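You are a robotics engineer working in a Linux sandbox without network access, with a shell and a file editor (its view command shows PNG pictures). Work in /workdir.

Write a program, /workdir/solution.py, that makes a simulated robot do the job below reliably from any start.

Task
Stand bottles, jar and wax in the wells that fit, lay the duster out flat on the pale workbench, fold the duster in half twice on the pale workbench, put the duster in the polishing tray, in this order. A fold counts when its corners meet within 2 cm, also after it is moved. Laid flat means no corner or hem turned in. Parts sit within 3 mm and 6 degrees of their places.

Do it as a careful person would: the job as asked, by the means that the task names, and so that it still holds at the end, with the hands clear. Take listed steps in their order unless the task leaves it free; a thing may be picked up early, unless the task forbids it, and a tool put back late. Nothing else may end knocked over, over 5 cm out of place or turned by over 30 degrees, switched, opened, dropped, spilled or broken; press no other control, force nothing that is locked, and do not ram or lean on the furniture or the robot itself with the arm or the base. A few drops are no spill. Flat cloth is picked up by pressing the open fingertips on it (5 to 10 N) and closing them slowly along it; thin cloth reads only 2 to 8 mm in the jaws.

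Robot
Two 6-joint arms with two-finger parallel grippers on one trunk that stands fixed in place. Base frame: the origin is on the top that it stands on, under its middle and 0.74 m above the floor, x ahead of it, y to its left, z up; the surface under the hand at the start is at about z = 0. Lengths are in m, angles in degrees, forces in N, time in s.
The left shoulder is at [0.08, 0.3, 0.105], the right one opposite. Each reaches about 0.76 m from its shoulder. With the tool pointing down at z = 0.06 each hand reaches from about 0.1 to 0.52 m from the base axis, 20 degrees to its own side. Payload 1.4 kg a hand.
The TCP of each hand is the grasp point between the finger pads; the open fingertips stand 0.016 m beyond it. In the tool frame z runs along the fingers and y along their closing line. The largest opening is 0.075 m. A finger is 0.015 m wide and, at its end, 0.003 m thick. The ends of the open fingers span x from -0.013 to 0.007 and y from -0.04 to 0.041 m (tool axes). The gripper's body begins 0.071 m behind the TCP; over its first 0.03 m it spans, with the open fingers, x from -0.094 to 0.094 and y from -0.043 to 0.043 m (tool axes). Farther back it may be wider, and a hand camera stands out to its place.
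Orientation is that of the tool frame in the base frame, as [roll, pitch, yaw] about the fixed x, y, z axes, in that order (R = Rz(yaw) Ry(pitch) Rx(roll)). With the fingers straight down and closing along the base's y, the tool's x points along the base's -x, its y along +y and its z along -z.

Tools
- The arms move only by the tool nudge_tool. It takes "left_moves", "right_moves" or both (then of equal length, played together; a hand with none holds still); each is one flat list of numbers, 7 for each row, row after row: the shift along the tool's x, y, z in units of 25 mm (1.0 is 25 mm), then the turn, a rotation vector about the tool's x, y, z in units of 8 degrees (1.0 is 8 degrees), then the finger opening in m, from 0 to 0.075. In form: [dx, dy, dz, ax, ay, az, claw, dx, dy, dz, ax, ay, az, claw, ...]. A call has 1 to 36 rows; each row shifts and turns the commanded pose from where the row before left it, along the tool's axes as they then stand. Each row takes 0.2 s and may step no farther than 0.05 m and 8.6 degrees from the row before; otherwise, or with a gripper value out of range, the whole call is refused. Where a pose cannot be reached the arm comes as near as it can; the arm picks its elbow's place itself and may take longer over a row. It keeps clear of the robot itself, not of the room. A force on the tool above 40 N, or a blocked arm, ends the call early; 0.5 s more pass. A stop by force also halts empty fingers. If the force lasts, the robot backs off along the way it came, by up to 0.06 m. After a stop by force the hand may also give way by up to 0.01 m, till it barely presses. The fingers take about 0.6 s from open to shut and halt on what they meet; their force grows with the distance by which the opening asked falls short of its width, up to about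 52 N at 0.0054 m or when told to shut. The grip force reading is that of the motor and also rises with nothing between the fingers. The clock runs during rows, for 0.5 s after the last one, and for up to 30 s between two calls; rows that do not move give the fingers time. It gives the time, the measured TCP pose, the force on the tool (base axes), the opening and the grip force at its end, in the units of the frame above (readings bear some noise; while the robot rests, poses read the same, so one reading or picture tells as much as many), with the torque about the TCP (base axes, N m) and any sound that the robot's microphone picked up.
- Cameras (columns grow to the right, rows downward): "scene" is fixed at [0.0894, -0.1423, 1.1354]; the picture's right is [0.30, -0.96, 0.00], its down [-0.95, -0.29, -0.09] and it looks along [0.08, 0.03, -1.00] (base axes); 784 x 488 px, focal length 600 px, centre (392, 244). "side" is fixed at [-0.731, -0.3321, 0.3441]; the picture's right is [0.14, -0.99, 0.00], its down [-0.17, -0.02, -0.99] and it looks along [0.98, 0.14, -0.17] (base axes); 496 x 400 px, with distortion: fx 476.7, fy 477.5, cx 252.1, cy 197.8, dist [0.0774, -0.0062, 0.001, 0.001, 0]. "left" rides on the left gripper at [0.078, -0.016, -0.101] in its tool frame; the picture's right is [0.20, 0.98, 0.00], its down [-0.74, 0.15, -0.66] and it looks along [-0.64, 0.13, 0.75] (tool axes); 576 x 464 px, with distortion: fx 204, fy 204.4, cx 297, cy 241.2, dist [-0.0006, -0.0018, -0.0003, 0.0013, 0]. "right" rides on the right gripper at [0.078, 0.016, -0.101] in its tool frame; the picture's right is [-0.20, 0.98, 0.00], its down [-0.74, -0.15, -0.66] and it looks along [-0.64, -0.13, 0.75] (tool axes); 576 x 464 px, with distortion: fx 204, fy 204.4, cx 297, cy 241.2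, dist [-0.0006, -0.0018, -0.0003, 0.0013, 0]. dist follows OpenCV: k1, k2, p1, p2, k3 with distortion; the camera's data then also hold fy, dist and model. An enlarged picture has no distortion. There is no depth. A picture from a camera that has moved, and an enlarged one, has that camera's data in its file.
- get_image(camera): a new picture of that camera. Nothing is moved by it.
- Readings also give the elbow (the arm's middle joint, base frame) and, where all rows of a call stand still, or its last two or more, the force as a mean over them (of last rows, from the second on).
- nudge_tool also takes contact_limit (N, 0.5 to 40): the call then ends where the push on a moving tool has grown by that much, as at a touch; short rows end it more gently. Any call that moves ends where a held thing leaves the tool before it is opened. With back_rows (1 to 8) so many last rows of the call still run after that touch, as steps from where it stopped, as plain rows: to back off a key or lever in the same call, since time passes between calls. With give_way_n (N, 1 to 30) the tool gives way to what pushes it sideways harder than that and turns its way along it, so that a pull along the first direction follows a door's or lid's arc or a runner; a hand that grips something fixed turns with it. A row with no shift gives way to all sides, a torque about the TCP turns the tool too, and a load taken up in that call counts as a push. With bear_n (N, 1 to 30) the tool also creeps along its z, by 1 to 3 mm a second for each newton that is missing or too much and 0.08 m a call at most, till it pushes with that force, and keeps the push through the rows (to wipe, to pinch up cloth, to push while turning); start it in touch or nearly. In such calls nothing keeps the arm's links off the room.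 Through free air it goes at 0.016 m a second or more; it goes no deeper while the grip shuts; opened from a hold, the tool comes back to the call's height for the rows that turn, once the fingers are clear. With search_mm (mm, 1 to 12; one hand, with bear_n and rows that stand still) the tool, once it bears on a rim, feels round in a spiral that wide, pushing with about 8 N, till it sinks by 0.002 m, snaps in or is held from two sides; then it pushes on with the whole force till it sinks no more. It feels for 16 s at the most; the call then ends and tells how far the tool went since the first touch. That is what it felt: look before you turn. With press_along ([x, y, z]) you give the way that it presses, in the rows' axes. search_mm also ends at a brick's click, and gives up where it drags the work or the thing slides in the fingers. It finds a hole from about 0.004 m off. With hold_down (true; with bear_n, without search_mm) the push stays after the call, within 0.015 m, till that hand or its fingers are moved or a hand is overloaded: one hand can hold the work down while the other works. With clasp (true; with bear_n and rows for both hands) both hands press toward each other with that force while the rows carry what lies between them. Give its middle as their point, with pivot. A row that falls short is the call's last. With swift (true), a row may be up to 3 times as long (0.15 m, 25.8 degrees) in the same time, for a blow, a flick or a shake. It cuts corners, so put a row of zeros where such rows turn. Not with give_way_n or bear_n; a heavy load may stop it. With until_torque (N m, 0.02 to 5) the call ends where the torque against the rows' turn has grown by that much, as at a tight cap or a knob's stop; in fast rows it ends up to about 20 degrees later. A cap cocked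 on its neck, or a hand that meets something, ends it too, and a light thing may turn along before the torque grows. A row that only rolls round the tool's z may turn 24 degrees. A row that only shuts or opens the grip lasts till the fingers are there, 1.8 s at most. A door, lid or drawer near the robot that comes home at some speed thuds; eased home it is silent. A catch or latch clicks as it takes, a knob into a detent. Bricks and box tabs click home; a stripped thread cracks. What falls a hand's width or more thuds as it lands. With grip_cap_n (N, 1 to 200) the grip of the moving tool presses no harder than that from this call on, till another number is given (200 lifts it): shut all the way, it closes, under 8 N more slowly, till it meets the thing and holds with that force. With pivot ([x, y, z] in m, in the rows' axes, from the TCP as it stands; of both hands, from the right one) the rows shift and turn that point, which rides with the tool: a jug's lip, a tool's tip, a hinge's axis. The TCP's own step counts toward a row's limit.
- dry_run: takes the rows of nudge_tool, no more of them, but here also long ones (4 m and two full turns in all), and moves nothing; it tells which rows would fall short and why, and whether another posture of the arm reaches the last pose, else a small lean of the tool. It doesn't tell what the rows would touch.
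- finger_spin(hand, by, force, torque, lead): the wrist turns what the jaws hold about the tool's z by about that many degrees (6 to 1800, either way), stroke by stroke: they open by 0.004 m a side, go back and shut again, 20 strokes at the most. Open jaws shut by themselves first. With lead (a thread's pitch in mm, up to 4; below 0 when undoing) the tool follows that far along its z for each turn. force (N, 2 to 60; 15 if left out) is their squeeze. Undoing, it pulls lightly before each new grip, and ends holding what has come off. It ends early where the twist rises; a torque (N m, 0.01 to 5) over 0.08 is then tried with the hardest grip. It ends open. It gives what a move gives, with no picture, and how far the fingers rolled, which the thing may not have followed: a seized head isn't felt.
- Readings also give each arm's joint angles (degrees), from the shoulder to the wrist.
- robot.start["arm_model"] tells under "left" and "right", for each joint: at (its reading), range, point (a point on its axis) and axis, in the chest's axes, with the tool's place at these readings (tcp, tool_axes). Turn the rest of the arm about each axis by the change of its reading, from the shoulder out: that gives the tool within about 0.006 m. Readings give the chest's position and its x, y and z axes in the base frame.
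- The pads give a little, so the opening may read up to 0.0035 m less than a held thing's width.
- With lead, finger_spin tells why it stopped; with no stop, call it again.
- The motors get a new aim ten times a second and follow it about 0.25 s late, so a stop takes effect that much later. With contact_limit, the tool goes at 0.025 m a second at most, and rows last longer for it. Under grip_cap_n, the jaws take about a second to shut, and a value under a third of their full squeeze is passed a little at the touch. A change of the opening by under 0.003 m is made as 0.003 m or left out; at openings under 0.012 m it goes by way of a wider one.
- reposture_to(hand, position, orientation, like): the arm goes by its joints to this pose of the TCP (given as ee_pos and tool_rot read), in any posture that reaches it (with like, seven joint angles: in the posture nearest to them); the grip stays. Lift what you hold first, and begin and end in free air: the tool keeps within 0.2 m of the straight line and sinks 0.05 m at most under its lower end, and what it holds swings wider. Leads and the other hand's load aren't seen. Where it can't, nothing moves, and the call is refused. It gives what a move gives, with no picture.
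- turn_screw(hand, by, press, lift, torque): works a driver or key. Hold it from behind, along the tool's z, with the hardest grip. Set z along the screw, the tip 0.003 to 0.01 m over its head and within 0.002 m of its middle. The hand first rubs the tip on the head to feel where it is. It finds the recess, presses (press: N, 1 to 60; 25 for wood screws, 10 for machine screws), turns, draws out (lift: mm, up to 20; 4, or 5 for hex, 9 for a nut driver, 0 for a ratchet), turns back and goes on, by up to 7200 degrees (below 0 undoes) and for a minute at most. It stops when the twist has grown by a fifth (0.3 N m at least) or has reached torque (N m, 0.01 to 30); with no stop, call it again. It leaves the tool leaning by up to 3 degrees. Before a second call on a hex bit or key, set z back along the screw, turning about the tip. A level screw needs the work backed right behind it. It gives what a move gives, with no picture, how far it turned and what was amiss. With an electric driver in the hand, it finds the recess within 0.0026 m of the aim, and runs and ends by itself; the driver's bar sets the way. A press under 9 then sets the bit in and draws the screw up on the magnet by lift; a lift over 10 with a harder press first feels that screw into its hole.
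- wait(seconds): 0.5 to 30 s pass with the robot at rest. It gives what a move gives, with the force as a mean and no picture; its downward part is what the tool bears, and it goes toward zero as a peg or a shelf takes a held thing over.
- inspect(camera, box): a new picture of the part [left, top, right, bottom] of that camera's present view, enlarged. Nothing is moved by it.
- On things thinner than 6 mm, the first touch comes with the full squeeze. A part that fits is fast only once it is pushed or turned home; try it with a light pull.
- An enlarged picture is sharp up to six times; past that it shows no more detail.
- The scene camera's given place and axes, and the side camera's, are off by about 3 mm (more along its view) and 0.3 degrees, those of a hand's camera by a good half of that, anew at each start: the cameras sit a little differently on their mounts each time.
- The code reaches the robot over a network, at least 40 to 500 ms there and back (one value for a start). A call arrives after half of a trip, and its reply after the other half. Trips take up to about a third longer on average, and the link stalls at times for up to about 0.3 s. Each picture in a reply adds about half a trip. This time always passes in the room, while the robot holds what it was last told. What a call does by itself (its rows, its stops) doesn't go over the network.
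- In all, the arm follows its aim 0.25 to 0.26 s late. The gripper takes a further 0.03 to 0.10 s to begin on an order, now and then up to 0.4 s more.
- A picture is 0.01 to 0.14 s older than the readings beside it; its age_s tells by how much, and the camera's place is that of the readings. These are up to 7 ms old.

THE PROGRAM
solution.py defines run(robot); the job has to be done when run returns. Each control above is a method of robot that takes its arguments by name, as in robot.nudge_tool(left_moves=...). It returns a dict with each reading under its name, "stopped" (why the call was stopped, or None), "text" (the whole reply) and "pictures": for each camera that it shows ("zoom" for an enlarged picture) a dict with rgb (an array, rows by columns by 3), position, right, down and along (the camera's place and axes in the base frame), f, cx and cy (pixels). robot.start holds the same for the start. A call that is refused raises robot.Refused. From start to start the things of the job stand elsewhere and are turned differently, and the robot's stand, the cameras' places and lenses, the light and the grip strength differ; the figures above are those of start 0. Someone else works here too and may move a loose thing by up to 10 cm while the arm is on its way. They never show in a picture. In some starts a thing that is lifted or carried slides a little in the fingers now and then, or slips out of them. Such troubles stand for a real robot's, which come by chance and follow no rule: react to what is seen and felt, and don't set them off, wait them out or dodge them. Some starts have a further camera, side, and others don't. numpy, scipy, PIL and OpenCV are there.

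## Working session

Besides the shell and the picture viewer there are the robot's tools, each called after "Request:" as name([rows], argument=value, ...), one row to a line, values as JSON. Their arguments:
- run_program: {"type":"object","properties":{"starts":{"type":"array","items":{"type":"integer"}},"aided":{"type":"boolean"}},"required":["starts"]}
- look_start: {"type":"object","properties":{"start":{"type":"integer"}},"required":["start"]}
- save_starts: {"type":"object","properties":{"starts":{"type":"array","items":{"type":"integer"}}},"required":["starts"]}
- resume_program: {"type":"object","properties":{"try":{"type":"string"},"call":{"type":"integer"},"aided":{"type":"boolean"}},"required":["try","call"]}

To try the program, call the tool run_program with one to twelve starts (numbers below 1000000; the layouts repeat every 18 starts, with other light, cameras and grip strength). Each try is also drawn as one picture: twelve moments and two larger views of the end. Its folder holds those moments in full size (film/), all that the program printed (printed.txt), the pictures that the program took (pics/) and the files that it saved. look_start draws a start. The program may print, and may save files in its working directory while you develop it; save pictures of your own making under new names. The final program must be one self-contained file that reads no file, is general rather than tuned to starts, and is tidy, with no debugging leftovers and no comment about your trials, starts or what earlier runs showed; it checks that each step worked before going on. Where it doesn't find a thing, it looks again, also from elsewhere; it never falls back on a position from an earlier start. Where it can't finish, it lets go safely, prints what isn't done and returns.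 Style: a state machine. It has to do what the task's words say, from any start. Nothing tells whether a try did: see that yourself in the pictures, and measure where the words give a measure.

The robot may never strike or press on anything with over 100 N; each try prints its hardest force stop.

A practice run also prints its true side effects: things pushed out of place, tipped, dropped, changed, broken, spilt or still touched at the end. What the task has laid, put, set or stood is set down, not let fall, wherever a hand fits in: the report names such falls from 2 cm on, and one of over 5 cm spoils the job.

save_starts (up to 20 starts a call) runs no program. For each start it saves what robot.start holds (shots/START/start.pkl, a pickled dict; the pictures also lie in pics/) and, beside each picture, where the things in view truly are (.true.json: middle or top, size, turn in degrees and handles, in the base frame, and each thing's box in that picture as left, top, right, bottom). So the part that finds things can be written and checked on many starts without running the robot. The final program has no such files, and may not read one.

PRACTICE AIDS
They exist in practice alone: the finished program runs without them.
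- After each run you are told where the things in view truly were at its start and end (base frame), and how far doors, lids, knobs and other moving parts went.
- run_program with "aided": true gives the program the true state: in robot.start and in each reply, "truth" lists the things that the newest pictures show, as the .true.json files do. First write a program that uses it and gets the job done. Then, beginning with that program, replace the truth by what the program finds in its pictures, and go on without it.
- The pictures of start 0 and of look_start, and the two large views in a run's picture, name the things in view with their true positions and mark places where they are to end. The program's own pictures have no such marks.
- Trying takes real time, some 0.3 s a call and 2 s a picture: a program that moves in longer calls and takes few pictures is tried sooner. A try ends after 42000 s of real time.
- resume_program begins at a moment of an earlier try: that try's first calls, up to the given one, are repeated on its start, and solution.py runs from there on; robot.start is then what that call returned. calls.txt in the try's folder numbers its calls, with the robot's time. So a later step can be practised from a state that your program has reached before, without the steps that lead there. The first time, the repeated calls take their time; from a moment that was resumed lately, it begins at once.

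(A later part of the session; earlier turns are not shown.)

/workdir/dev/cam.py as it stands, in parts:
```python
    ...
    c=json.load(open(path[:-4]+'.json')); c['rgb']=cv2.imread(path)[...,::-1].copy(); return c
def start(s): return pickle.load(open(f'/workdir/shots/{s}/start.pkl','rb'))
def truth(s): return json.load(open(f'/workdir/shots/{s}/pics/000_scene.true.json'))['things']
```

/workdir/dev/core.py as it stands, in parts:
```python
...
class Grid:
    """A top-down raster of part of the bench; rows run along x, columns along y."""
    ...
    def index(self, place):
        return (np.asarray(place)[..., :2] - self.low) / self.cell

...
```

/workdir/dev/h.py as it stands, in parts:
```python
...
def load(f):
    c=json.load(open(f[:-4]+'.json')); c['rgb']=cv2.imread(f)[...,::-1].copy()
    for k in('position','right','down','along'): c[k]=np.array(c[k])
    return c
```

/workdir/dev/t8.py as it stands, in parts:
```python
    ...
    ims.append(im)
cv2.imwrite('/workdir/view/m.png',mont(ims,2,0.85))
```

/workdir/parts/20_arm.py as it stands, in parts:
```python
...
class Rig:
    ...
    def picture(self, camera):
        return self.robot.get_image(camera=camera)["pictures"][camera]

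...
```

```bash
cd /workdir; cat dev/sp.py dev/h.py dev/ex.py dev/off.py; echo ------; cat runs/083_start9/solution.py
```

```text
"""spatula building blocks under trial"""
from f2 import *
class Wish:
    """A fingertip's place and the tool axes liked there; give: degrees per unit of cost about the vertical, the closing line and the tool's x."""
    def __init__(s,arm,place,R,width=0.0,finger=0,give=(10,10,10)):
        s.arm,s.place,s.R,s.width,s.give=arm,vec(place),R,width,np.array(give,float)
        s.anchor=FINGERTIP+[0,finger*width/2,0]
    def pitched(s,angle):
        turn=s.R.T@vec(toward(s.arm.bearing(s.place)-90),0)*angle
        return vec(0,turn[1],turn[0])/s.give*(s.give>1)
    def pose(s,x):
        a,b,c=x*s.give; R=rot_z(a)@s.R@rot_y(b)@rot_x(c)
        return s.place-R@s.anchor,R
def grant(H,wishes,x0=None,say=False):
    def lacks(x):
        out,balls=[],[]
        for w,part in zip(wishes,x.reshape(-1,3)):
            q=w.arm.joints_for(*w.pose(part))
            out+=[np.maximum(5-np.minimum(q-JOINT_LOW,JOINT_HIGH-q),0),[max(0.007-H.room.clearance(w.arm,q,w.width,touching=True,others=False),0)*1000]]
            balls.append(w.arm.spheres(q,w.width))
        if len(balls)==2: out.append([max(0.032-ball_gap(*balls),0)*1000])
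        return np.concatenate(out)
    for start in ([] if x0 is None else [x0])+[vec(*(w.pitched(a) for w in wishes)) for a in (0,20,40)]:
        x=least_squares(lambda x:vec(x-5,3*lacks(x-5)),start+5,max_nfev=60,xtol=1e-4,ftol=1e-3).x-5
        if lacks(x).max()<1: break
    if say: print('   grant',[np.rint(p*w.give).astype(int).tolist() for w,p in zip(wishes,x.reshape(-1,3))],'lack %.1f'%lacks(x).max(), lacks(x).argmax())
    if lacks(x).max()>3: raise Setback('out of reach')
    return [w.pose(p) for w,p in zip(wishes,x.reshape(-1,3))],x
def granted(H,stations,say=False):
    out=[]
    for wishes in stations:
        poses,H.warm=grant(H,wishes,getattr(H,'warm',None),say); out.append(poses)
    return out
def spatula(psi,tilt,flip): return rot_z(psi)@rot_y(-tilt)@upright(90*flip)
def views(x,tag,at,r=0.13):
    rig=x.rig; pts=np.array([vec(at[:2]+[a*r,b*r],z) for a in(-1,1) for b in(-1,1) for z in(0,0.1)]); ims=[]
    if not hasattr(x,'side'): x.side=rig.picture('side')
    ims.append(rig.close_up('side',x.side,pts)['rgb']); ims.append(rig.close_up('scene',rig.scene,pts)['rgb'])
    ims+=[rig.picture(a.name)['rgb'][60:400,80:500] for a in x.A]
    cv2.imwrite(f'w{x.rec.n:04d}_{tag}.png',np.hstack([cv2.resize(i,(int(i.shape[1]*330/i.shape[0]),330)) for i in ims])[...,::-1])
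    rig.picture('scene'); print(x.rec.n,tag,[np.rint(1000*a.tip()).astype(int).tolist() for a in x.A],[a.reading('width') for a in x.A],str(np.rint(1000*x.C).astype(int).tolist()).replace(' ',''))
def corner_grip(H,arm,corner,inward,depth=0.03,layers=2,force=8):
    rig=H.rig; along=toward(heading(inward)+90); w=depth+0.007
    for lean in sorted(range(-40,41,4),key=abs):
        G=[Edge(arm,corner,inward,along,-0.007,wrap(heading(inward)+s),lean,depth) for s in(90,-90)]
        G=[g for g in G if all(slack(q)>4 and H.room.clearance(arm,q,k,touching=True,others=False)>0.004 for q,k in [(arm.joints_for(*g.pose(0.015)),w)]+g.postures()[1:])]
        if G: break
    else: raise Setback('no corner grip')
    g=G[0]; t=LAYER*layers; print('corner grip',g.yaw,g.lean)
    H.room.travel(arm,arm.joints_for(*grant(H,[Wish(arm,vec(g.spot,0.06),g.R,w)])[0][0]),w)
    pose=g.at(w,np.degrees(t/w),0.018); arm.follow([pose],step=0.02); arm.settle(*pose); arm.follow([g.at(w,np.degrees(t/w),0.009)],step=0.008)
    widths=np.array([w]*10+list(np.arange(w-0.004,0.0135,-0.004))+[0,0,0]); rolls=np.degrees(t/np.maximum(widths,0.018))[:,None]
    press(H,[g],widths,rolls,force); arm.hold(rows=2,grip_cap_n=40); arm.follow([g.at(0,0,0.015)],step=0.01,grip_cap_n=200)
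    arm.holding=arm.reading('width')>0.001; print('  width',arm.reading('width'))
    return g
def peek(x,tag,at,r=0.06,C0=None):
    rig=x.rig; pts=np.array([vec(at[:2]+[a*r,b*r],z) for a in(-1,1) for b in(-1,1) for z in(0,0.04)])+(at[2]*UP if len(at)>2 else 0)
    if not hasattr(x,'side'): x.side=rig.picture('side')
    i=rig.close_up('side',x.side,pts)['rgb']; cv2.imwrite(f'z{x.rec.n:04d}_{tag}.png',cv2.resize(i,(400,int(i.shape[0]*400/i.shape[1])))[...,::-1])
    print(x.rec.n,tag,[a.reading('width') for a in x.A],str(np.rint(1000*(x.C-(0 if C0 is None else C0))).astype(int).tolist()).replace(' ',''))
def gather(x,P,ends=(0.045,0.04),force=8,C0=None):
    H=x.H; rig=H.rig; arms=[p.arm for p in P]; w=P[0].width
    at=lambda z:[p.pose(z+0.008*np.sin(np.radians(abs(p.lean)))) for p in P]
    for p in P: H.room.travel(p.arm,p.postures()[0][0],w)
    rig.follow(arms,[at(0.016)],step=0.02); rig.settle(arms,at(0.016)); rig.follow(arms,[at(0.006)],step=0.008)
    for k,end in enumerate(ends):
        if k: rig.hold(arms,w,3)
        H.stroke(P,[w]*10+list(np.arange(w,end-0.001,-0.005))+[end],force)
        rig.follow(arms,[at(0.009)]*2,step=0.008); peek(x,'ruck',(P[0].spot+P[-1].spot)/2,0.1,C0)
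    ws=list(np.arange(end-0.008,0.013,-0.008))+[0,0,0]
    rig.hold(arms,np.array(ws),len(ws)); rig.hold(arms,rows=2,grip_cap_n=40); rig.hold(arms,grip_cap_n=200); peek(x,'shut',(P[0].spot+P[-1].spot)/2,0.1,C0)
    for p in P: p.arm.holding=p.arm.reading('width')>0.001; p.arm.attitude=(p.yaw,p.lean)
def barw(x,mid,z,span,turn=0,tilt=0,lean=24,w=0.0,finger=0):
    """tilt: fingertips swung toward the heading turn"""
    return [Wish(a,vec(mid+a.side*span/2*toward(90+turn),z),rot_z(turn)@rot_y(-tilt)@attitude(-90*a.side,lean),w,-finger*a.side,(4,10,8)) for a in x.A]
FIXED=(.01,.01,.01)
def step_aside(H,holder,wish,z,say=True):
    """the holding hand tilts away so that the other can have its wish"""
    place=vec(holder.tip()[:2],z); H.warm=None
    ws=[Wish(holder,place,attitude(holder.attitude[0],0),give=(4,10,10)),wish]
    poses=grant(H,ws,say=say)[0]; holder.follow([poses[0]],step=0.015); holder.settle(*poses[0]); return poses[0]
def approach(H,arm,spot,R,w):
    other=H.rig.other(arm); ws=[Wish(arm,vec(spot,0.065),R,w)]
    if other.holding: ws.append(Wish(other,other.aimed()[0]+other.aimed()[1]@FINGERTIP,other.aimed()[1],give=FIXED))
    H.room.travel(arm,arm.joints_for(*grant(H,ws,say=True)[0][0]),w)
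def ruck(x,arm,spot,yaw,ends=(0.045,0.04),force=8,C0=None,up=0.012):
    H=x.H; w=0.075; other=H.rig.other(arm)
    p=next(p for lean in (0,3,-3,6,-6,9,-9,12,-12) for p in [Pinch(arm,spot,yaw,lean,w)] if slack(arm.joints_for(*p.pose(0.014)))>3); print('lean',p.lean)
    if other.holding: step_aside(H,other,Wish(arm,vec(spot,0.01),p.R,w,give=FIXED),0.03)
    approach(H,arm,spot,p.R,w); arm.follow([p.pose(0.014)],step=0.02); arm.settle(*p.pose(0.014)); peek(x,'over',spot,0.1,C0); zoom(x,arm,'cam',(170,100,430,308)); arm.follow([p.pose(0.006)],step=0.008)
    for k,end in enumerate(ends):
        if k: arm.hold(w,3)
        H.stroke([p],[w]*10+list(np.arange(w,end-0.001,-0.005))+[end],force)
        arm.follow([p.pose(up)]*2,step=0.008); peek(x,'ruck',spot,0.1,C0)
    zoom(x,arm,'cam',(170,100,430,308))
    ws=list(np.arange(end-0.008,0.013,-0.008))+[0,0,0]
    arm.hold(np.array(ws),len(ws)); arm.hold(rows=2,grip_cap_n=40); arm.hold(grip_cap_n=200); peek(x,'shut',spot,0.1,C0)
    arm.holding=arm.reading('width')>0.001; arm.attitude=(yaw,p.lean)
    return p
def hem_grip(x,arm,edge,inward,yaw,depth,thick,force=6,C0=None):
    H=x.H; other=H.rig.other(arm); w=depth+0.007
    g=next(g for lean in (0,3,-3,6,-6,9,-9,12,-12) for g in [Edge(arm,edge,inward,toward(heading(inward)+90),-0.007,yaw,lean,depth)] if slack(arm.joints_for(*g.at(w,np.degrees(thick/w),0.022)))>3); print('lean',g.lean)
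    pose=g.at(w,np.degrees(thick/w),0.022)
    if other.holding: step_aside(H,other,Wish(arm,vec(g.spot,0.005),pose[1],w,give=FIXED),0.02)
    approach(H,arm,g.spot,g.R,w); arm.follow([pose],step=0.02); arm.settle(*pose); zoom(x,arm,'cam',(170,100,430,308)); arm.follow([g.at(w,np.degrees(thick/w),0.011)],step=0.008)
    widths=np.array([w]*10+list(np.arange(w-0.004,0.0135,-0.004))+[0,0,0]); rolls=np.degrees(thick/np.maximum(widths,0.02))[:,None]
    press(H,[g],widths,rolls,force); arm.hold(rows=2,grip_cap_n=40); arm.follow([g.at(0,0,0.015)],step=0.01,grip_cap_n=200); peek(x,'hem',g.spot,0.1,C0)
    arm.holding=arm.reading('width')>0.001; arm.attitude=(yaw,g.lean)
    return g
"""dev harness: counting wrapper, checkpoints, picture dumps"""
import sys,pickle,json,glob,os,time; sys.path.insert(0,'/workdir/dev')
import numpy as np, cv2
np.set_printoptions(precision=3,suppress=True,linewidth=170)
class Rec:
    def __init__(s,robot,n=0,save=True):
        s.r=robot; s.n=n; s.start=robot.start; s.Refused=robot.Refused; s.truth={}; s.save=save; s.clock=0; s.readings=None; s.note(robot.start)
    def note(s,rep):
        for t in rep.get('truth') or []:
            if t['name'] not in s.truth or ('centre' in t)==('centre' in s.truth[t['name']]): s.truth[t['name']]=t
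        s.clock=rep.get('clock',getattr(s,'clock',0))
    def __getattr__(s,name):
        if name.startswith('__'): raise AttributeError(name)
        def call(**k):
            rep=getattr(s.r,name)(**k); s.n+=1; s.note(rep); s.last=rep
            if s.save and name in('get_image','inspect'):
                c=list(rep['pictures'].values())[0]; f=f"v{s.n:04d}_{k['camera']}{'z' if name=='inspect' else ''}"
                cv2.imwrite(f+'.png',c['rgb'][...,::-1])
                json.dump({**{a:(b.tolist() if hasattr(b,'tolist') else b) for a,b in c.items() if a!='rgb'},'truth':rep.get('truth'),'r':getattr(s,'readings',None)},open(f+'.json','w'))
            if name in('nudge_tool','wait'):
                odd=[l for l in rep['text'].split('\n') if l.strip() and not l.startswith(('clock','left_','right_','chest','left joints','right joints','stops so far'))]
                if odd: print(f'   !{s.n}',' | '.join(odd)[:330])
            if name in('nudge_tool','wait'): s.readings={a:b for a,b in rep.items() if a.startswith(('left','right'))}
            return rep
        return call
def checkpoint(rig,obj,tag=''):
    rec=rig.robot; rig.robot=None
    pickle.dump((rig,obj,rec.n,rec.truth),open(f'ck{rec.n:04d}.pkl','wb')); rig.robot=rec; print('CK',rec.n,tag,'t=%.0f'%rec.clock)
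def restore(robot,run,n):
    rig,obj,n,tr=pickle.load(open(f'/workdir/runs/{run}/ck{n:04d}.pkl','rb')); rig.robot=Rec(robot,n); rig.robot.truth=tr; return rig,obj
def load(f):
    c=json.load(open(f[:-4]+'.json')); c['rgb']=cv2.imread(f)[...,::-1].copy()
    for k in('position','right','down','along'): c[k]=np.array(c[k])
    return c
from h import *; from core import *
CK={9:('024_start9',72),4:('026_start4',86),1:('026_start1',88),16:('024_start16',74),15:('024_start15',153),0:('026_start0',90)}
class X:
    show=1
    def __init__(s,robot,run,n):
        s.rig,s.room=restore(robot,run,n); s.init()
    def init(s):
        s.rec=s.rig.robot; s.near=s.rig.arms[0 if s.room.open_side>0 else 1]; s.far=s.rig.other(s.near); s.sg=s.near.side
        s.L,s.R=s.A=s.rig.arms; s.H=Hands(s.room)
        for a in s.A:
            if not hasattr(a,'holding'): a.holding=0.001<a.reading('width')<0.006
            a.attitude=getattr(a,'attitude',(getattr(a,'yaw',0.0),0)); a.rest=None,None
        s.area=np.array([[x,y*s.sg,0] for x in np.linspace(.1,.52,7) for y in np.linspace(-.19,.3,9)]); s.room.bare[:]=True
    def ck(s,tag=''): checkpoint(s.rig,s.room,tag)
    @property
    def C(s): return np.array(s.rec.truth['duster']['own_corners'])
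    def look(s,tag,clear=True):
        if clear: s.room.clear_view(s.area)
        c=s.rig.close_up('scene',s.rig.scene,np.array([[x,y*s.sg,0] for x in(.05,.56) for y in(-.19,.4)]))
        d=s.rec.truth['duster']; g=Grid([0.03,0.08*s.sg-0.3],[0.56,0.08*s.sg+0.3],0.00125)
        o=g.picture(c)[0][::-1,::-1,::-1].copy()
        def uv(q): i=g.index(q); return (int(g.shape[1]-1-i[1]),int(g.shape[0]-1-i[0]))
        for k,q in enumerate(d.get('own_corners',[])): cv2.circle(o,uv(q),3,(255,0,0),1); cv2.putText(o,str(k),uv(q),0,0.5,(255,0,0),1)
        s.o=Outline(s.room,c,s.room.arm_mask(c),[0.03,0.11*s.sg-0.32],[0.6,0.11*s.sg+0.32]); s.t=s.o.tips()
        for t in s.t: cv2.line(o,uv(t.place),uv(t.place+0.02*toward(t.inward)),(0,0,255),1); cv2.putText(o,'%d'%t.angle,uv(t.place-0.015*toward(t.inward)+[0,.01]),0,0.4,(0,0,160),1)
        s.s=s.o.stretches()
        for e in s.s*s.show: cv2.line(o,uv(e.ends[0].place),uv(e.ends[1].place),(0,160,0),1); cv2.putText(o,'%.1f'%e.along_weave,uv(e.middle),0,0.45,(0,100,0),1)
        cv2.imwrite(f'o{s.rec.n:04d}_{tag}.png',o)
        print(s.rec.n,tag,str(np.rint(s.C*1000).astype(int).tolist()).replace(' ',''),d.get('lies_open'),'%.2f'%(s.o.area/SIDE**2),{k:v for k,v in d.items() if k not in('name','centre','corners','own_corners','lies_open','top_z','box')} or '')
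        return s.o
    def both(s,pair,force=7):
        s.room.make_way(s.L,[pair.pinches[0].postures()[1][0]])
        ok=s.H.take(pair.pinches,force); print('  take',[(p.spot.round(3).tolist(),int(p.yaw),p.lean,p.arm.reading('width')) for p in pair.pinches])
        if not ok: s.H.let_go(s.A)
        return ok
    def lay(s,pair,end=0.17,drop=0.33,far=0.55,shakes=3):
        s.H.carry(s.A,[*pair.lift,pair.at(0.43,0.44)])
        if shakes: s.H.shake(s.A,shakes)
        s.H.carry(s.A,[pair.at(x,z) for x,z in((far,drop+0.02),(far-0.09,drop-0.04),(end+0.04,0.05),(end,0.015))])
    def spread(s,n):
        for it in range(n):
            if s.H.holders(): s.H.let_go(s.H.holders())
            o=s.look('free'); s.ck()
            if o.area>0.96*SIDE**2: return True
            for e in sorted(s.s,key=lambda e:-(min(e.length,0.34)/0.1+2*e.along_weave-e.bulge/0.02-sum(abs(t.angle-90) for t in e.ends)/60)):
                pair=plan_pair(s.H,o,e,0.04*s.sg)
                if pair: break
                print('  no plan',e.middle)
            else: return False
            if s.both(pair): s.lay(pair)
    def say(s,t): s.rig.picture('scene'); print(t,np.rint(1000*s.L.tip()),str(np.rint(1000*s.C).astype(int).tolist()).replace(' ',''))
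    def corner_pinches(s,places,way,turn,y0,w=0.05):
        P=[]
        for a,place in zip(s.A,places):
            yaw=turn+a.side*y0; c=toward(yaw+90); ins=(-way*toward(turn),-a.side*toward(turn+90))
            drift=sum(w/2*abs(c@d)*d for d in ins)
            P.append(list(s.H.pinches(a,place+drift+sum((0.008+0.005*abs(toward(yaw)@d))*d for d in ins),yaw,w,drift)))
        return s.H.together(*P)
    def corners(s,way,y0):
        tips=[max(s.t,key=lambda t:t.place@[way,k*.7]) for k in (1,-1)]
        turn=wrap(heading(tips[0].place-tips[1].place)-90)
        return Pair(s.corner_pinches([t.place for t in tips],way,turn,y0),turn,0.03)
    def lay_in(s,pair,y0,edge=0.55,end=0.13):
        sp=pair.span-0.004; P=s.corner_pinches([vec(end,0.03+k*0.17) for k in (1,-1)],-1,0,y0); half=(sp-dist(P[0].end,P[1].end))/2
        P=s.corner_pinches([vec(end,0.03+k*(0.17+half)) for k in (1,-1)],-1,0,y0); xe=P[0].end[0]
        s.H.carry(s.A,[pair.at(*q) for q in((edge+0.06,0.35),(edge+0.07,0.2),(edge-0.05,0.1),(edge-0.15,0.06),(xe+0.05,0.035))],0.03,[[p.pose(0.012,True) for p in P]])
        return P
    def release(s,P):
        for p in P: s.H.undo(p)
        s.rig.follow(s.A,[[(a.aimed()[0]+0.04*UP,a.aimed()[1]) for a in s.A]],step=0.015)
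    def quad(s):
        return np.array([max(s.t,key=lambda t:t.place@d).place for d in ((-1,1),(1,1),(1,-1),(-1,-1))])
    def gaps(s):
        C=s.C; return str([int(1000*dist(C[i],C[j])) for i,j in itertools.combinations(range(4),2)])
def variant():
    f='/workdir/dev/variant'; v=int(open(f).read())
    if os.getcwd()!='/tmp/off' or os.environ.get('NEXT'): open(f,'w').write(str(v+1))
    print('variant',v); return v
def zoom(x,a,tag,box=(200,130,400,290)):
    c=x.rec.inspect(camera=a.name,box=list(box))['pictures']['zoom']; cv2.imwrite(f'z{x.rec.n:04d}_{tag}.png',cv2.resize(c['rgb'][...,::-1],(400,320)))
def fold_pick(x,ends,inset=0.015,w=0.05):
    d=unit(ends[0]-ends[1]); sp=[x.o.on_check_line(e+k*inset*d,k*d) for e,k in zip(ends,(-1,1))]
    turn=wrap(heading(sp[0]-sp[1])-90)
    P=x.H.together(*[list(x.H.pinches(a,p,turn-a.side*90,w)) for a,p in zip(x.A,sp)])
    return Pair(P,turn,0.03)
def strip_mid(x):
    q=[t.place for t in x.o.corners()]; k=int(dist(q[0],q[1])<dist(q[1],q[2]))
    return sorted([(q[k]+q[k+1])/2,(q[k+2]+q[(k+3)%4])/2],key=lambda p:-p[1])
from ex import *
import ex
from scipy.spatial.transform import Rotation as Ro
class Fake:
    """ideal kinematic stand-in for the robot; pictures are a fixed saved one"""
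    Refused=RuntimeError
    def __init__(s,rig,pic,truth):
        s.start=dict(rig.reply); s.rep=dict(rig.reply); s.pic=pic; s.truth=truth; s.pose={a.name:a.aim for a in rig.arms}
    def nudge_tool(s,**k):
        s.rep=dict(s.rep,stopped=None,text='',truth=None)
        for n in('left','right'):
            p,R=s.pose[n]
            for r in np.reshape(k.get(n+'_moves',[]),(-1,7)):
                lim=3 if k.get('swift') else 1
                assert np.linalg.norm(r[:3])*.025<=.05*lim and np.linalg.norm(r[3:6])*8<=8.6*lim and 0<=r[6]<=.075,r
                p=p+R@r[:3]*.025; R=R@rot(r[3:6]*8); s.rep[n+'_width']=max(r[6],0.0019)
            s.pose[n]=p,R; s.rep[n+'_ee_pos']=p; s.rep[n+'_tool_rot']=Ro.from_matrix(R).as_euler('xyz',degrees=True)
        return s.rep
    def wait(s,**k): return s.rep
    def get_image(s,camera,**k): return {'pictures':{camera:s.pic},'truth':s.pic.get('truth')}
    def inspect(s,**k): return {'pictures':{'zoom':s.pic},'truth':s.pic.get('truth')}
def fake_restore(robot,run,n):
    rig,obj,n,tr=pickle.load(open(f'/workdir/runs/{run}/ck{n:04d}.pkl','rb'))
    fs=sorted(glob.glob(f'/workdir/runs/{run}/v*_scenez.png'),key=lambda f:abs(int(os.path.basename(f)[1:5])-n))
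    rig.robot=Rec(Fake(rig,load(fs[0]) if fs else rig.scene,tr),n,save=False); rig.robot.truth=tr; return rig,obj
ex.restore=fake_restore
def offline(run,n):
    os.makedirs('/tmp/off',exist_ok=True); os.chdir('/tmp/off'); return X(None,run,n)
if __name__=='__main__':
    os.makedirs('/tmp/off',exist_ok=True); os.chdir('/tmp/off')
    g={}; exec(open('/workdir/solution.py').read(),g); g['run'](None)
------
import sys; sys.path.insert(0,'/workdir/dev')
from sp import *
def run(robot):
    x=X(robot,'063_start9',968); H=x.H; rig=x.rig; x.show=0; x.look('0'); L,R=x.A; off=os.getcwd()=='/tmp/off'; C0=x.C
    C,E=sorted(strip_mid(x),key=lambda p:p[0]); v=unit(E-C); e=x.o.on_check_line(E-0.018*v,-v); c=x.o.on_check_line(C+0.022*v,v); yaw=heading(e-c)
    ruck(x,L,e,yaw,C0=C0); ruck(x,R,c+0.003*v,yaw,C0=C0); x.ck()
    span=dist(e,c)+0.003; mid=(e+c)/2
    def st(y,z,w=0.0,xm=mid[0]): return [Wish(a,vec(xm+a.side*span/2,y,z),upright(0),w,0,(4,10,12)) for a in x.A]
    H.warm=None
    rig.follow(x.A,granted(H,[st(mid[1],z) for z in(0.03,0.08,0.13,0.17)],True),step=0.02); rig.hold(x.A,rows=3); peek(x,'hang',vec(mid,0.07),0.12)
    rig.follow(x.A,granted(H,[st(y,z) for y,z in((0.1,0.17),(0.17,0.165),(0.24,0.16),(0.235,0.135),(0.14,0.09),(0.07,0.05),(0.035,0.025),(0.015,0.013))],True),step=0.025); peek(x,'laid',vec(0.33,0.06),0.12); x.ck()
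    rig.follow(x.A,granted(H,[st(0.015-w/2,0.02,w) for w in(0.013,0.024,0.03)],True),width=np.array([0.013,0.024,0.03]))
    for a in x.A: a.holding=False
    rig.follow(x.A,granted(H,[st(y,z,0.03) for y,z in((-0.03,0.022),(-0.055,0.028),(-0.06,0.07))],True),step=0.012)
    x.look('2'); print(x.gaps(),x.rec.truth['duster']['top_z']); peek(x,'packet',vec(0.32,0.06),0.12); x.ck(); C0=x.C
    box=cv2.boxPoints(cv2.minAreaRect(x.o.rim.astype(np.float32))); c,e=sorted(sorted(box,key=lambda p:p[1])[:2],key=lambda p:p[0])
    if off: c,e=vec(.237,-.03),vec(.412,-.03)
    v=unit(e-c); u=toward(heading(v)+90)
    def edge(p):
        if off: return p
        t=np.arange(-0.02,0.03,0.001); return p+t[x.o.grid.read(x.o.mask,p+t[:,None]*u).argmax()]*u
    G=[hem_grip(x,a,edge(p),u,heading(v),0.03,0.002,C0=C0) for a,p in((L,e-0.02*v),(R,c+0.022*v))]; x.ck()
    span=dist(G[0].end,G[1].end)+0.002; mid=(G[0].end+G[1].end)/2; H.warm=None
    rig.follow(x.A,granted(H,[st(mid[1]+dy,z,0,mid[0]) for dy,z in((0.003,0.03),(0.01,0.06),(-0.04,0.06),(-0.08,0.06))],True),step=0.015); peek(x,'drag',vec(0.32,-0.03,0.02),0.12,C0)
    rig.follow(x.A,granted(H,[st(mid[1]+dy,z,0,mid[0]) for dy,z in((-0.1,0.03),(-0.108,0.012))]),step=0.015)
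    rig.follow(x.A,granted(H,[st(mid[1]-0.108-w/2,0.02,w,mid[0]) for w in(0.013,0.024,0.03)]),width=np.array([0.013,0.024,0.03]))
    for a in x.A: a.holding=False
    rig.follow(x.A,granted(H,[st(mid[1]+dy,z,0.03,mid[0]) for dy,z in((-0.13,0.03),(-0.13,0.07))],True),step=0.012)
    x.look('3'); print(x.gaps(),x.rec.truth['duster']['top_z']); peek(x,'packet',vec(0.32,-0.04),0.12)
```

```bash
cd /workdir
cat dev/f2.py; echo -----; cat runs/062_start9/solution.py; echo -----; cat runs/066_start9/solution.py; echo ----; cat runs/026_start4/solution.py; ls runs | tr '\n' ' '
```

```text
"""fold-2 building blocks under trial"""
from ex import *
LAYER=0.0009
def push_cloth(H,start,goal,reach=0.105,slant=-27,force=5):
    """start, goal: (x,y,heading) of the cloth"""
    rig,arms=H.rig,H.rig.arms
    count=int(max(dist(start[:2],goal[:2])/0.008,abs(goal[2]-start[2])/3,3))
    course=[start+(goal-start)*k/count for k in range(count+1)]
    ends=sorted((1,-1),key=lambda k:-k*toward(start[2]+slant)[1])
    def plan(a,k,turn):
        for lean in (0,8,-8,16,-16):
            P=[Pinch(a,c[:2]+k*(reach+0.003*min(i/3,1))*toward(c[2]+slant),c[2]+turn,lean,0.06) for i,c in enumerate(course)]
            if all(slack(q)>3 and H.room.clearance(a,q,w,touching=True,others=False)>0.004 for p in P[::3]+P[-1:] for q,w in p.postures()[:2]): return P
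    opts=[[P for turn in(0,90,-90,45,-45,180) if (P:=plan(a,k,turn))] for a,k in zip(arms,ends)]
    for both in itertools.product(*opts):
        if min(H.gap([P[i].postures()[1][0] for P in both],0.06) for i in(0,count//2,-1))>0.028: break
    else: raise Setback('no way to push')
    first=[P[0] for P in both]; print('push',[(int(p.yaw),p.lean) for p in first])
    for p in first: H.room.travel(p.arm,p.postures()[0][0],0.06)
    rig.follow(arms,[[p.pose(0.025) for p in first]],step=0.02); rig.settle(arms,[p.pose(0.025) for p in first]); rig.follow(arms,[[p.pose(0.008) for p in first]],step=0.008)
    rig.play(arms,[[a.joints_for(*p.pose(0.008)) for p in [P[0]]*9+P+[P[-1]]*2] for a,P in zip(arms,both)],bear_n=force)
    rig.shift(arms,0.04*UP,step=0.02)
def corner_in_view(cam,corner,inward,along):
    """the corner of the cloth near the expected one"""
    steps=np.arange(-0.035,0.05,0.0005); warm=sum(tints(cam['rgb'],0.8)[1:])
    for _ in range(3):
        places=corner+steps[:,None,None]*inward+steps[:,None]*along
        v=sample(warm,project(cam,np.dstack([places,np.full(places.shape[:2],0.002)])))
        wood=np.median(np.concatenate([v[:20].ravel(),v[:,:20].ravel()])); cloth=np.median(v[-50:,-50:])
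        m=v>(wood+cloth)/2; band=(steps>0.008)&(steps<0.028)
        s,t=(steps[-1]-np.median(k.sum(0))*0.0005 for k in(m[:,band],m.T[:,band]))
        corner=corner+s*inward+t*along
    return corner,cloth-wood
class Edge(Pinch):
    def __init__(s,arm,corner,inward,along,inset,yaw,lean,depth):
        w=depth+0.007; s.corner,s.inward,s.along,s.inset,s.depth=corner,inward,along,inset,depth
        super().__init__(arm,corner+(inset+0.007)*along+(depth-w/2)*inward,yaw,lean,w,inward*w/2)
        s.p=s.p+0.008*np.sin(np.radians(abs(lean)))*UP
    def at(s,width,roll,z):
        R=rot(np.cross(vec(s.inward,0),UP)*roll)@s.R
        return vec(s.spot+s.inward*(s.width-width)/2,z)-R@FINGERTIP,R
    def moved(s,corner): return Edge(s.arm,corner,s.inward,s.along,s.inset,s.yaw,s.lean,s.depth)
    def heights(s):
        p,R=s.arm.pose(); tip=p+R@FINGERTIP; d=R[:,1]*np.sign(R[:2,1]@s.inward)*s.arm.reading('width')/2
        return (tip-d)[2],(tip+d)[2]
def edge_grips(H,corners,inward,insets,depth):
    along=unit(corners[1]-corners[0]); opts=[]
    for a,c,k,inset in zip(H.rig.arms,corners,(1,-1),insets):
        G=[Edge(a,c,inward,k*along,inset,wrap(heading(inward)+s),lean,depth) for s in(90,-90) for lean in range(-40,41,5)]
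        opts.append([g for g in G if g.R[:2,2]@(k*along)>-0.01 and all(slack(q)>3 and H.room.clearance(a,q,w,touching=True,others=False)>0.004 for q,w in g.postures())])
    for flip in(1,-1):
        both=H.together(*[[g for g in G if flip*a.side*np.sign(g.yaw)<0 and abs(g.lean)<=35] for a,G in zip(H.rig.arms,opts)])
        if both: return both
    raise Setback('no edge grips')
def press(H,G,widths,rolls,force):
    arms=[g.arm for g in G]; widths=np.array(widths); rolls=np.array(rolls)
    down=unit(sum(g.R.T@-UP for g in G)).tolist()
    for _ in range(4):
        z=[(lambda p,R:(p+R@FINGERTIP)[2])(*a.aimed()) for a in arms]
        paths=[[g.arm.joints_for(*g.at(w,r,z[i])) for w,r in zip(widths,rolls[:,i])] for i,g in enumerate(G)]
        if not H.rig.play(arms,paths,widths,bear_n=force,press_along=down): break
        k=abs(widths-np.mean([a.reading('width') for a in arms])).argmin(); widths,rolls=widths[k:],rolls[k:]

def take_edges(x,corners,inward,insets,depth,layers,rock,bias=-0.0003,tag='',force=9):
    H=x.H; rig=H.rig; arms=rig.arms; G=edge_grips(H,corners,inward,insets,depth); w=G[0].width
    for g in G:
        if dist(g.arm.tip(),vec(g.spot,0.04))>0.04: H.room.travel(g.arm,g.postures()[0][0],w)
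    rig.follow(arms,[[g.at(w,0,0.035) for g in G]],step=0.02,width=w); rig.hold(arms)
    seen=[corner_in_view(g.arm.true_camera(rig.picture(g.arm.name),g.arm.motor_joints()),g.corner,g.inward,g.along) for g in G]
    print(tag,[(int(g.yaw),g.lean,np.rint(1000*(c-g.corner)).tolist(),round(float(k),2)) for g,(c,k) in zip(G,seen)])
    G=[g.moved(c) for g,(c,_) in zip(G,seen)]; t=LAYER*layers; nominal=np.degrees(t/w)
    poses=[g.at(w,nominal+5*rock,0.02) for g in G]; rig.follow(arms,[poses],step=0.02); rig.settle(arms,poses)
    rig.follow(arms,[[g.at(w,nominal+5*rock,0.009+t/2) for g in G]],step=0.008)
    rig.picture('scene'); C0=x.C
    def note(k):
        for a in arms: zoom(x,a,tag+k+a.name[0]+'_%d'%(1e4*a.reading('width')),(225,145,375,265))
        print('  ',k,[a.reading('width') for a in arms],[np.round(1e3*np.array(g.heights()),1).tolist() for g in G],[int(1e3*(g.arm.tip()[:2]-g.spot)@g.inward) for g in G],end=' ')
        rig.picture('scene'); print(str(np.rint((x.C-C0)*1000).astype(int).tolist()).replace(' ',''))
    error=np.zeros(2)
    if rock:
        press(H,G,[w]*10,[[nominal+5]*2]*10,force); outer=np.array([g.heights()[0] for g in G])
        press(H,G,[w]*8,[[nominal+r]*2 for r in(2,-2,-5,-5,-5,-5,-5,-5)],force); inner=np.array([g.heights()[1] for g in G])
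        error=np.degrees((inner-outer-t)/w); print('   rock',outer*1e3,inner*1e3,error); error=np.clip(error,-4,4)
    widths=np.array([w]*(6 if rock else 10)+list(np.arange(w-0.004,0.0135,-0.004)))
    rolls=np.degrees((t+bias)/np.maximum(widths,0.018))[:,None]+error
    if rock: rolls[0]=(rolls[0]+nominal-5)/2
    press(H,G,widths,rolls,force); note('a')
    press(H,G,[widths[-1],0,0,0],[rolls[-1]]*4,force); rig.hold(arms,rows=2,grip_cap_n=40)
    rig.follow(arms,[[g.at(0,0,0.035) for g in G]],step=0.01,grip_cap_n=200); note('b')
    for g in G: g.arm.holding=g.arm.reading('width')>0.001; g.arm.attitude=(g.yaw,g.lean)
    return G
def set_down(H,G,tips,way,z,sweep=0.012):
    """way: the direction in which the held edge is to fall"""
    rig=H.rig; arms=rig.arms; at=lambda d,h:[(vec(t+d*way,h)-g.R@FINGERTIP,g.R) for g,t in zip(G,tips)]
    rig.follow(arms,[at(0,z+0.01)],step=0.015); rig.settle(arms,at(0,z+0.01)); rig.follow(arms,[at(0,z)],step=0.008)
    rig.follow(arms,[at(0.006,z),at(0.015,z),at(0.015,z)],width=0.032)
    rig.follow(arms,[at(0.015+sweep,z+0.003),at(0.02+sweep,0.04)],step=0.01)
    for a in arms: a.holding=False
-----
import sys; sys.path.insert(0,'/workdir/dev')
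from ex import *
def run(robot):
    x=X(robot,'060_start9',863); H=x.H; x.show=0; y0=-90; edge=0.55
    for k in range(3):
        sp=dist(x.L.tip(),x.R.tip())+0.006
        at=lambda a,z: bar(vec(a,0.03),z,sp,(-90,90))
        P=x.corner_pinches([vec(0.145,0.03+k*(sp/2+0.013)) for k in (1,-1)],-1,0,y0); xe=P[0].end[0]
        H.carry(x.A,[at(*q) for q in((edge+0.06,0.35),(edge+0.07,0.2),(edge-0.05,0.1),(edge-0.15,0.06),(xe+0.07,0.045))],0.03)
        def tilted(p,dx,z,t): R=rot_y(t)@p.R; return vec(p.end+[dx,0],z)-R@FINGERTIP,R
        x.rig.follow(x.A,[[tilted(p,*q) for p in P] for q in((0.022,0.035,28),(0.012,0.01,28),(0,0.007,0))],step=0.01,turn=5)
        x.look('laid',False)
        for p in P: H.undo(p)
        x.say('open')
        x.rig.follow(x.A,[[(a.aimed()[0]+[-0.015,a.side*0.008,0],a.aimed()[1]) for a in x.A]],step=0.005,bear_n=5)
        x.rig.follow(x.A,[[(a.aimed()[0]+0.04*UP,a.aimed()[1]) for a in x.A]],step=0.015)
        x.look('flat'); x.ck()
        if k==2: break
        pair=x.corners(-1,y0)
        if not x.both(pair): x.look('fail'); return
        H.carry(x.A,pair.lift); pair.span=0.35; H.carry(x.A,[pair.at(0.43,0.42)]); print(dist(x.L.tip(),x.R.tip())); x.say('taut'); x.ck()
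-----
import sys; sys.path.insert(0,'/workdir/dev')
from ex import *
def fold_pick(x,ends,inset=0.015,w=0.05):
    d=unit(ends[0]-ends[1]); sp=[x.o.on_check_line(e+k*inset*d,k*d) for e,k in zip(ends,(-1,1))]
    turn=wrap(heading(sp[0]-sp[1])-90); print('ends',*ends,*sp,turn)
    P=x.H.together(*[list(x.H.pinches(a,p,turn-a.side*90,w)) for a,p in zip(x.A,sp)])
    return Pair(P,turn,0.03)
def run(robot):
    x=X(robot,'062_start9',943); H=x.H; x.show=0; x.look('0')
    q=x.quad(); pair=fold_pick(x,[(q[0]+q[1])/2,(q[2]+q[3])/2]); P=pair.pinches
    if not x.both(pair): x.look('fail'); return
    mid=(P[0].spot+P[1].spot)/2; span=pair.span+0.008
    H.carry(x.A,[bar(mid,0.19,span,(-90,90),pair.turn)],0.02); x.say('hang'); x.ck()
    end=vec(0.26,0.0)
    H.carry(x.A,[bar(end+d*toward(45),z,span,(-90,90),45) for d,z in((0.29,0.19),(0.3,0.16),(0.12,0.07),(0.05,0.025),(0,0.008))],0.03)
    H.let_go(x.A,0.02); x.look('fold1'); print(x.gaps(),x.rec.truth['duster']['top_z']); x.ck()
    q=[t.place for t in x.o.corners()]; k=int(dist(q[0],q[1])<dist(q[1],q[2]))
    m=sorted([(q[k]+q[k+1])/2,(q[k+2]+q[(k+3)%4])/2],key=lambda p:-p[1])
    pair=fold_pick(x,m); P=pair.pinches
    if not x.both(pair): x.look('fail'); return
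    x.ck()
    mid=(P[0].spot+P[1].spot)/2; span=pair.span+0.004; leans=[p.lean for p in P]
    H.carry(x.A,[bar(mid,0.19,span,(-90,90),pair.turn,leans)],0.02); x.say('hang'); x.ck()
    H.carry(x.A,[bar(vec(a,0.12),z,span,(-90,90),0,(25,25)) for a,z in((0.59,0.19),(0.60,0.1),(0.5,0.05),(0.33,0.03),(0.25,0.008))],0.03)
    H.let_go(x.A,0.02); x.look('fold2'); print(x.gaps(),x.rec.truth['duster']['top_z']); x.ck()
----
import sys; sys.path.insert(0,'/workdir/dev')
from h import *; from core import *
def run(robot):
    rec=Rec(robot); rig=Rig(rec); tray=Tray(make_containers()); room=Room(rig,tray)
    tray.find(rig.scene)
    tt=[t for t in robot.start['truth'] if t['name']=='polishing tray' and 'centre' in t][0]
    for th in tray.containers:
        th.foot=tray.to_base((np.array(rec.truth[th.name]['centre'])-tt['centre'])@rot_z(tt['yaw'])*[1,1,0]+[0,0,FLOOR])
    find_tray(room)
    room.open_side=1 if rec.truth['duster']['centre'][1]>0 else -1
    for a in rig.arms:
        calibrate(room,a); print(len(a.sightings),end=' '); room.stand_aside(a,lambda q:abs(q[0])/100)
    checkpoint(rig,room,'calibrated')
    t=time.process_time()
    slide_tray(room,vec(0.28,-0.295*room.open_side,tray.yaw+wrap(90-tray.yaw,180))); print(tray.middle,tray.yaw,time.process_time()-t)
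    checkpoint(rig,room,'parked')
002_start0 004_start0 005_start0 006_start0 007_start0 007_start30 007_start9 008_start1 008_start14 008_start22 009_start1 009_start12 009_start14 009_start22 010_start30 011_start0 011_start4 011_start9 012_start9 013_start9 014_start9 015_start9 016_start9 017_start9 018_start9 019_start9 020_start9 021_start9 022_start9 023_start9 024_start0 024_start1 024_start15 024_start16 024_start4 024_start9 025_start4 026_start0 026_start1 026_start4 027_start9 028_start9 029_start9 030_start9 031_start9 032_start9 033_start9 034_start9 035_start9 036_start9 037_start9 038_start9 039_start9 040_start9 041_start9 042_start9 043_start9 044_start9 045_start9 046_start9 047_start9 048_start9 049_start9 050_start9 051_start9 052_start9 053_start9 054_start9 055_start9 056_start9 057_start9 058_start9 059_start9 060_start9 061_start9 062_start9 063_start9 064_start9 065_start9 066_start9 067_start9 068_start9 069_start9 070_start9 071_start9 072_start9 073_start9 074_start9 075_start9 076_start9 077_start9 078_start9 079_start9 080_start9 081_start9 082_start9 083_start9 
```

```bash
cd /workdir; ls shots/3 shots/3/pics; cat shots/3/pics/*scene.true.json | head -c 3000; echo; cat runs/063_start9/solution.py
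```

```text
shots/3:
pics
start.pkl

shots/3/pics:
000_left.json
000_left.png
000_left.true.json
000_right.json
000_right.png
000_right.true.json
000_scene.json
000_scene.png
000_scene.true.json
000_side.json
000_side.png
000_side.true.json
{"time_s": 0.0, "things": [{"name": "polishing tray", "centre": [0.312, 0.009, 0.014], "size": [0.24, 0.32, 0.028], "yaw": 23.0, "tilt": 0, "foot_top_z": [0.0, 0.028], "box": [309, 114, 485, 301]}, {"name": "shellac bottle", "centre": [0.357, 0.044, 0.054], "size": [0.039, 0.039, 0.095], "yaw": 23.0, "tilt": 0, "foot_top_z": [0.006, 0.101], "box": [360, 184, 381, 210]}, {"name": "oil bottle", "centre": [0.304, -0.098, 0.046], "size": [0.025, 0.025, 0.08], "yaw": 23.0, "tilt": 0, "foot_top_z": [0.006, 0.086], "box": [434, 166, 449, 185]}, {"name": "pumice jar", "centre": [0.387, -0.052, 0.034], "size": [0.049, 0.049, 0.055], "yaw": 23.0, "tilt": 0, "foot_top_z": [0.006, 0.061], "box": [387, 143, 411, 174]}, {"name": "wax stick", "centre": [0.269, -0.004, 0.044], "size": [0.032, 0.032, 0.075], "yaw": 23.0, "tilt": 0, "foot_top_z": [0.006, 0.081], "box": [408, 205, 425, 227]}, {"name": "duster", "centre": [0.266, 0.511, 0.023], "corners": [[0.351, 0.597, 0.001], [0.29, 0.625, 0.043], [0.166, 0.43, 0.002], [0.2, 0.39, 0.005]], "top_z": 0.062, "own_corners": [[0.227, 0.405, 0.001], [0.202, 0.536, 0.005], [0.335, 0.567, 0.001], [0.239, 0.576, 0.019]], "lies_open": 0.19, "box": [149, 338, 277, 410]}, {"name": "pale workbench", "top": [0.21, 0.295, 0.0], "size": [1.65, 0.78], "yaw": -90.0}, {"name": "polishing tray", "top": [0.326, -0.024, 0.006], "size": [0.224, 0.232], "yaw": 23.0}, {"name": "yellow plug", "centre": [0.435, 0.703, 0.007], "size": [0.014, 0.014, 0.07], "yaw": 90.0, "tilt": 90, "foot_top_z": [0.0, 0.014], "box": [78, 353, 100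, 382]}]}
import sys; sys.path.insert(0,'/workdir/dev')
from ex import *
def run(robot):
    x=X(robot,'062_start9',943); H=x.H; x.show=0; x.look('0')
    q=x.quad(); m=[(q[0]+q[1])/2,(q[2]+q[3])/2]; turn=wrap(heading(m[0]-m[1])-90)
    P=H.together(*[list(H.pinches(a,p-a.side*0.015*toward(turn+90),turn-a.side*90,0.05)) for a,p in zip(x.A,m)])
    pair=Pair(P,turn,0.03)
    if not x.both(pair): x.look('fail'); return
    mid=(P[0].spot+P[1].spot)/2; span=pair.span+0.008
    at=lambda a,z: bar(vec(a,0.03),z,span,(-90,90))
    H.carry(x.A,[bar(mid,0.19,span,(-90,90),turn)],0.02); x.say('hang'); x.ck()
    H.carry(x.A,[at(*s) for s in((0.59,0.19),(0.60,0.1),(0.5,0.05),(0.33,0.03),(0.25,0.008))],0.03)
    H.let_go(x.A,0.02); x.look('fold1'); print(x.gaps(),x.rec.truth['duster']['top_z']); x.ck()
    q=x.quad(); c=q.mean(0); turn=wrap(heading(q[0]+q[1]-q[2]-q[3])-90); a=x.far
    p=next(H.pinches(a,c,turn,0.06)); print(H.take(p),a.reading('width')); x.ck()
    H.carry([a],[[vec(c,0.19,turn)]],0.02); x.say('hang'); x.rig.picture(a.name); x.ck()
    H.carry([a],[[vec(c[0],y,z,0)] for y,z in((0.16,0.175),(0.06,0.135),(-0.01,0.08),(-0.07,0.025),(-0.11,0.008))],0.03)
    H.let_go([a],0.025); x.look('fold2'); print(x.gaps(),x.rec.truth['duster']['top_z']); x.ck()
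```

```bash
cd /workdir; cat > dev/t9.py <<'E'
from h import *; from core import *
g=Grid([-0.25,-0.95],[0.8,0.95],0.005); ims=[]
for s in range(int(sys.argv[1]),int(sys.argv[2])):
    st=pickle.load(open(f'/workdir/shots/{s}/start.pkl','rb')); c=st['pictures']['scene']
    im,seen=g.picture(c); im=im*seen[...,None]; im=np.ascontiguousarray(im[::-1,::-1,::-1])
    T=json.load(open(f'/workdir/shots/{s}/pics/000_scene.true.json'))['things']
    def uv(q): i=g.index(q); return (int(g.shape[1]-1-i[1]),int(g.shape[0]-1-i[0]))
    for t in T:
        if t['name']=='duster': cv2.circle(im,uv(t['centre']),3,(255,0,0),-1)
    cv2.putText(im,str(s),(2,14),0,0.5,(0,255,0),2); ims.append(im)
cv2.imwrite('/workdir/view/m.png',np.vstack([np.hstack(ims[i:i+4]) for i in range(0,len(ims),4)]))
E
python3 dev/t9.py 0 20
```

```text
(no output)
```

View /workdir/view/m.png

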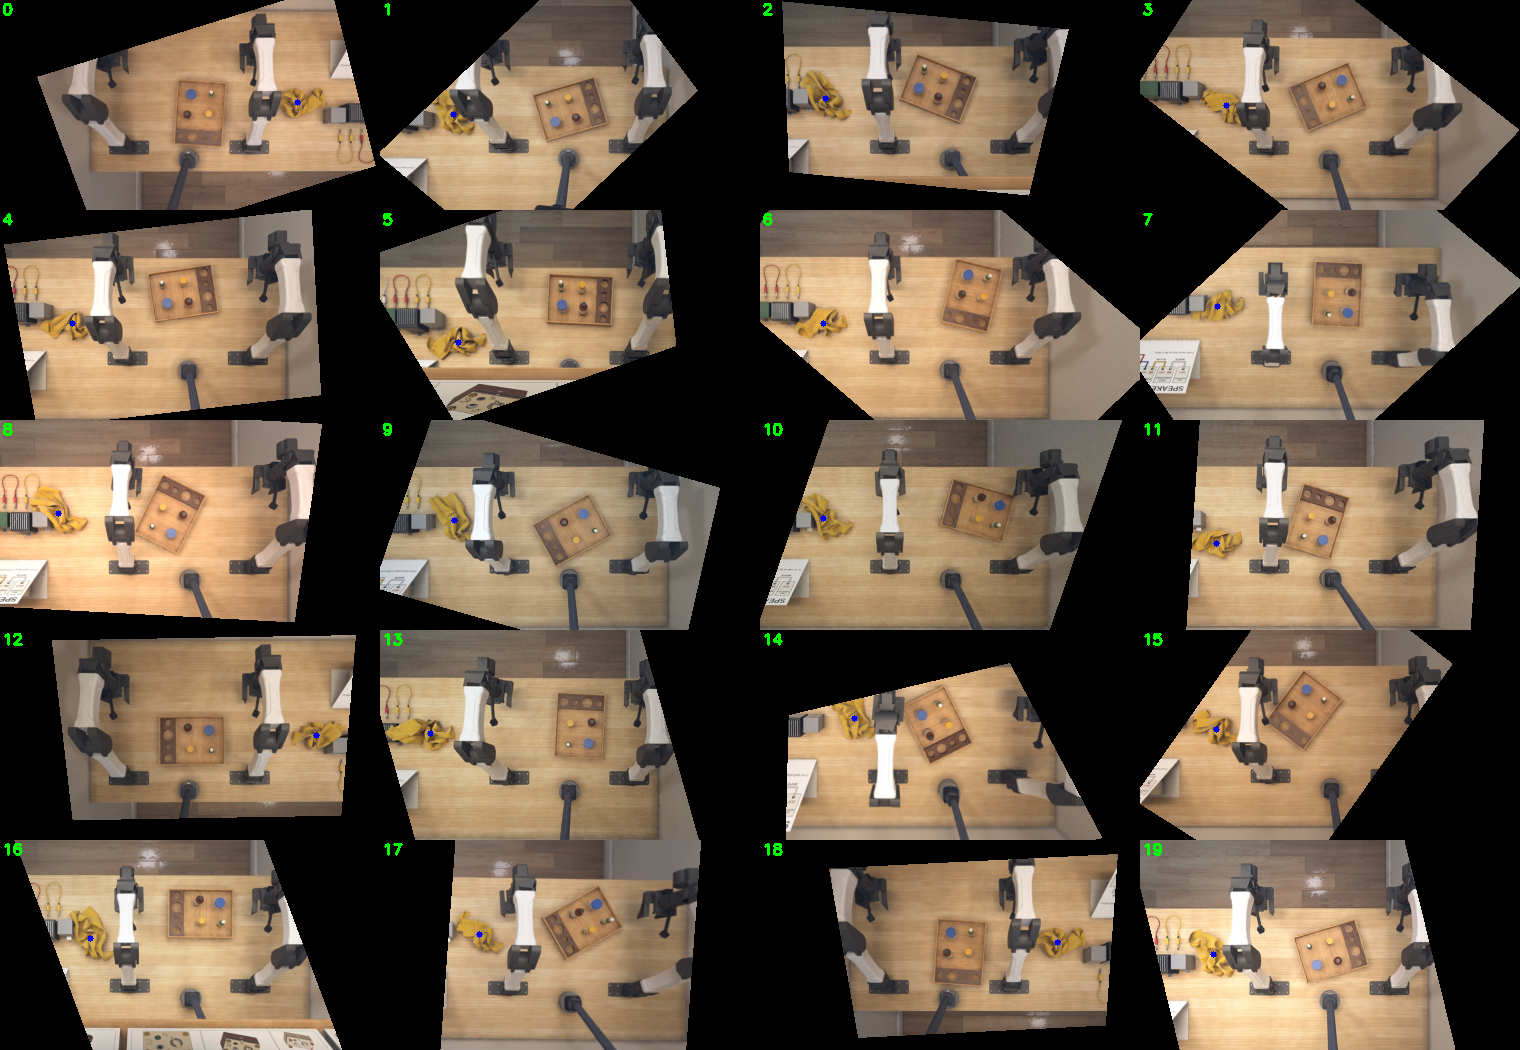

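```bash
cd /workdir; python3 - <<'E'
import cv2,glob,numpy as np
fs=[sorted(glob.glob(f'runs/{r}/v*scenez.png'))[0] for r in('024_start0','024_start1','024_start15','024_start16','024_start4','024_start9')]
ims=[cv2.imread(f) for f in fs]; print(fs,[i.shape for i in ims])
ims=[cv2.resize(i,(520,520)) for i in ims]
cv2.imwrite('view/m.png',np.vstack([np.hstack(ims[:3]),np.hstack(ims[3:])]))
E
```

```text
['runs/024_start0/v0003_scenez.png', 'runs/024_start1/v0003_scenez.png', 'runs/024_start15/v0003_scenez.png', 'runs/024_start16/v0003_scenez.png', 'runs/024_start4/v0003_scenez.png', 'runs/024_start9/v0003_scenez.png'] [(488, 784, 3), (488, 784, 3), (488, 784, 3), (488, 784, 3), (488, 784, 3), (488, 784, 3)]
```

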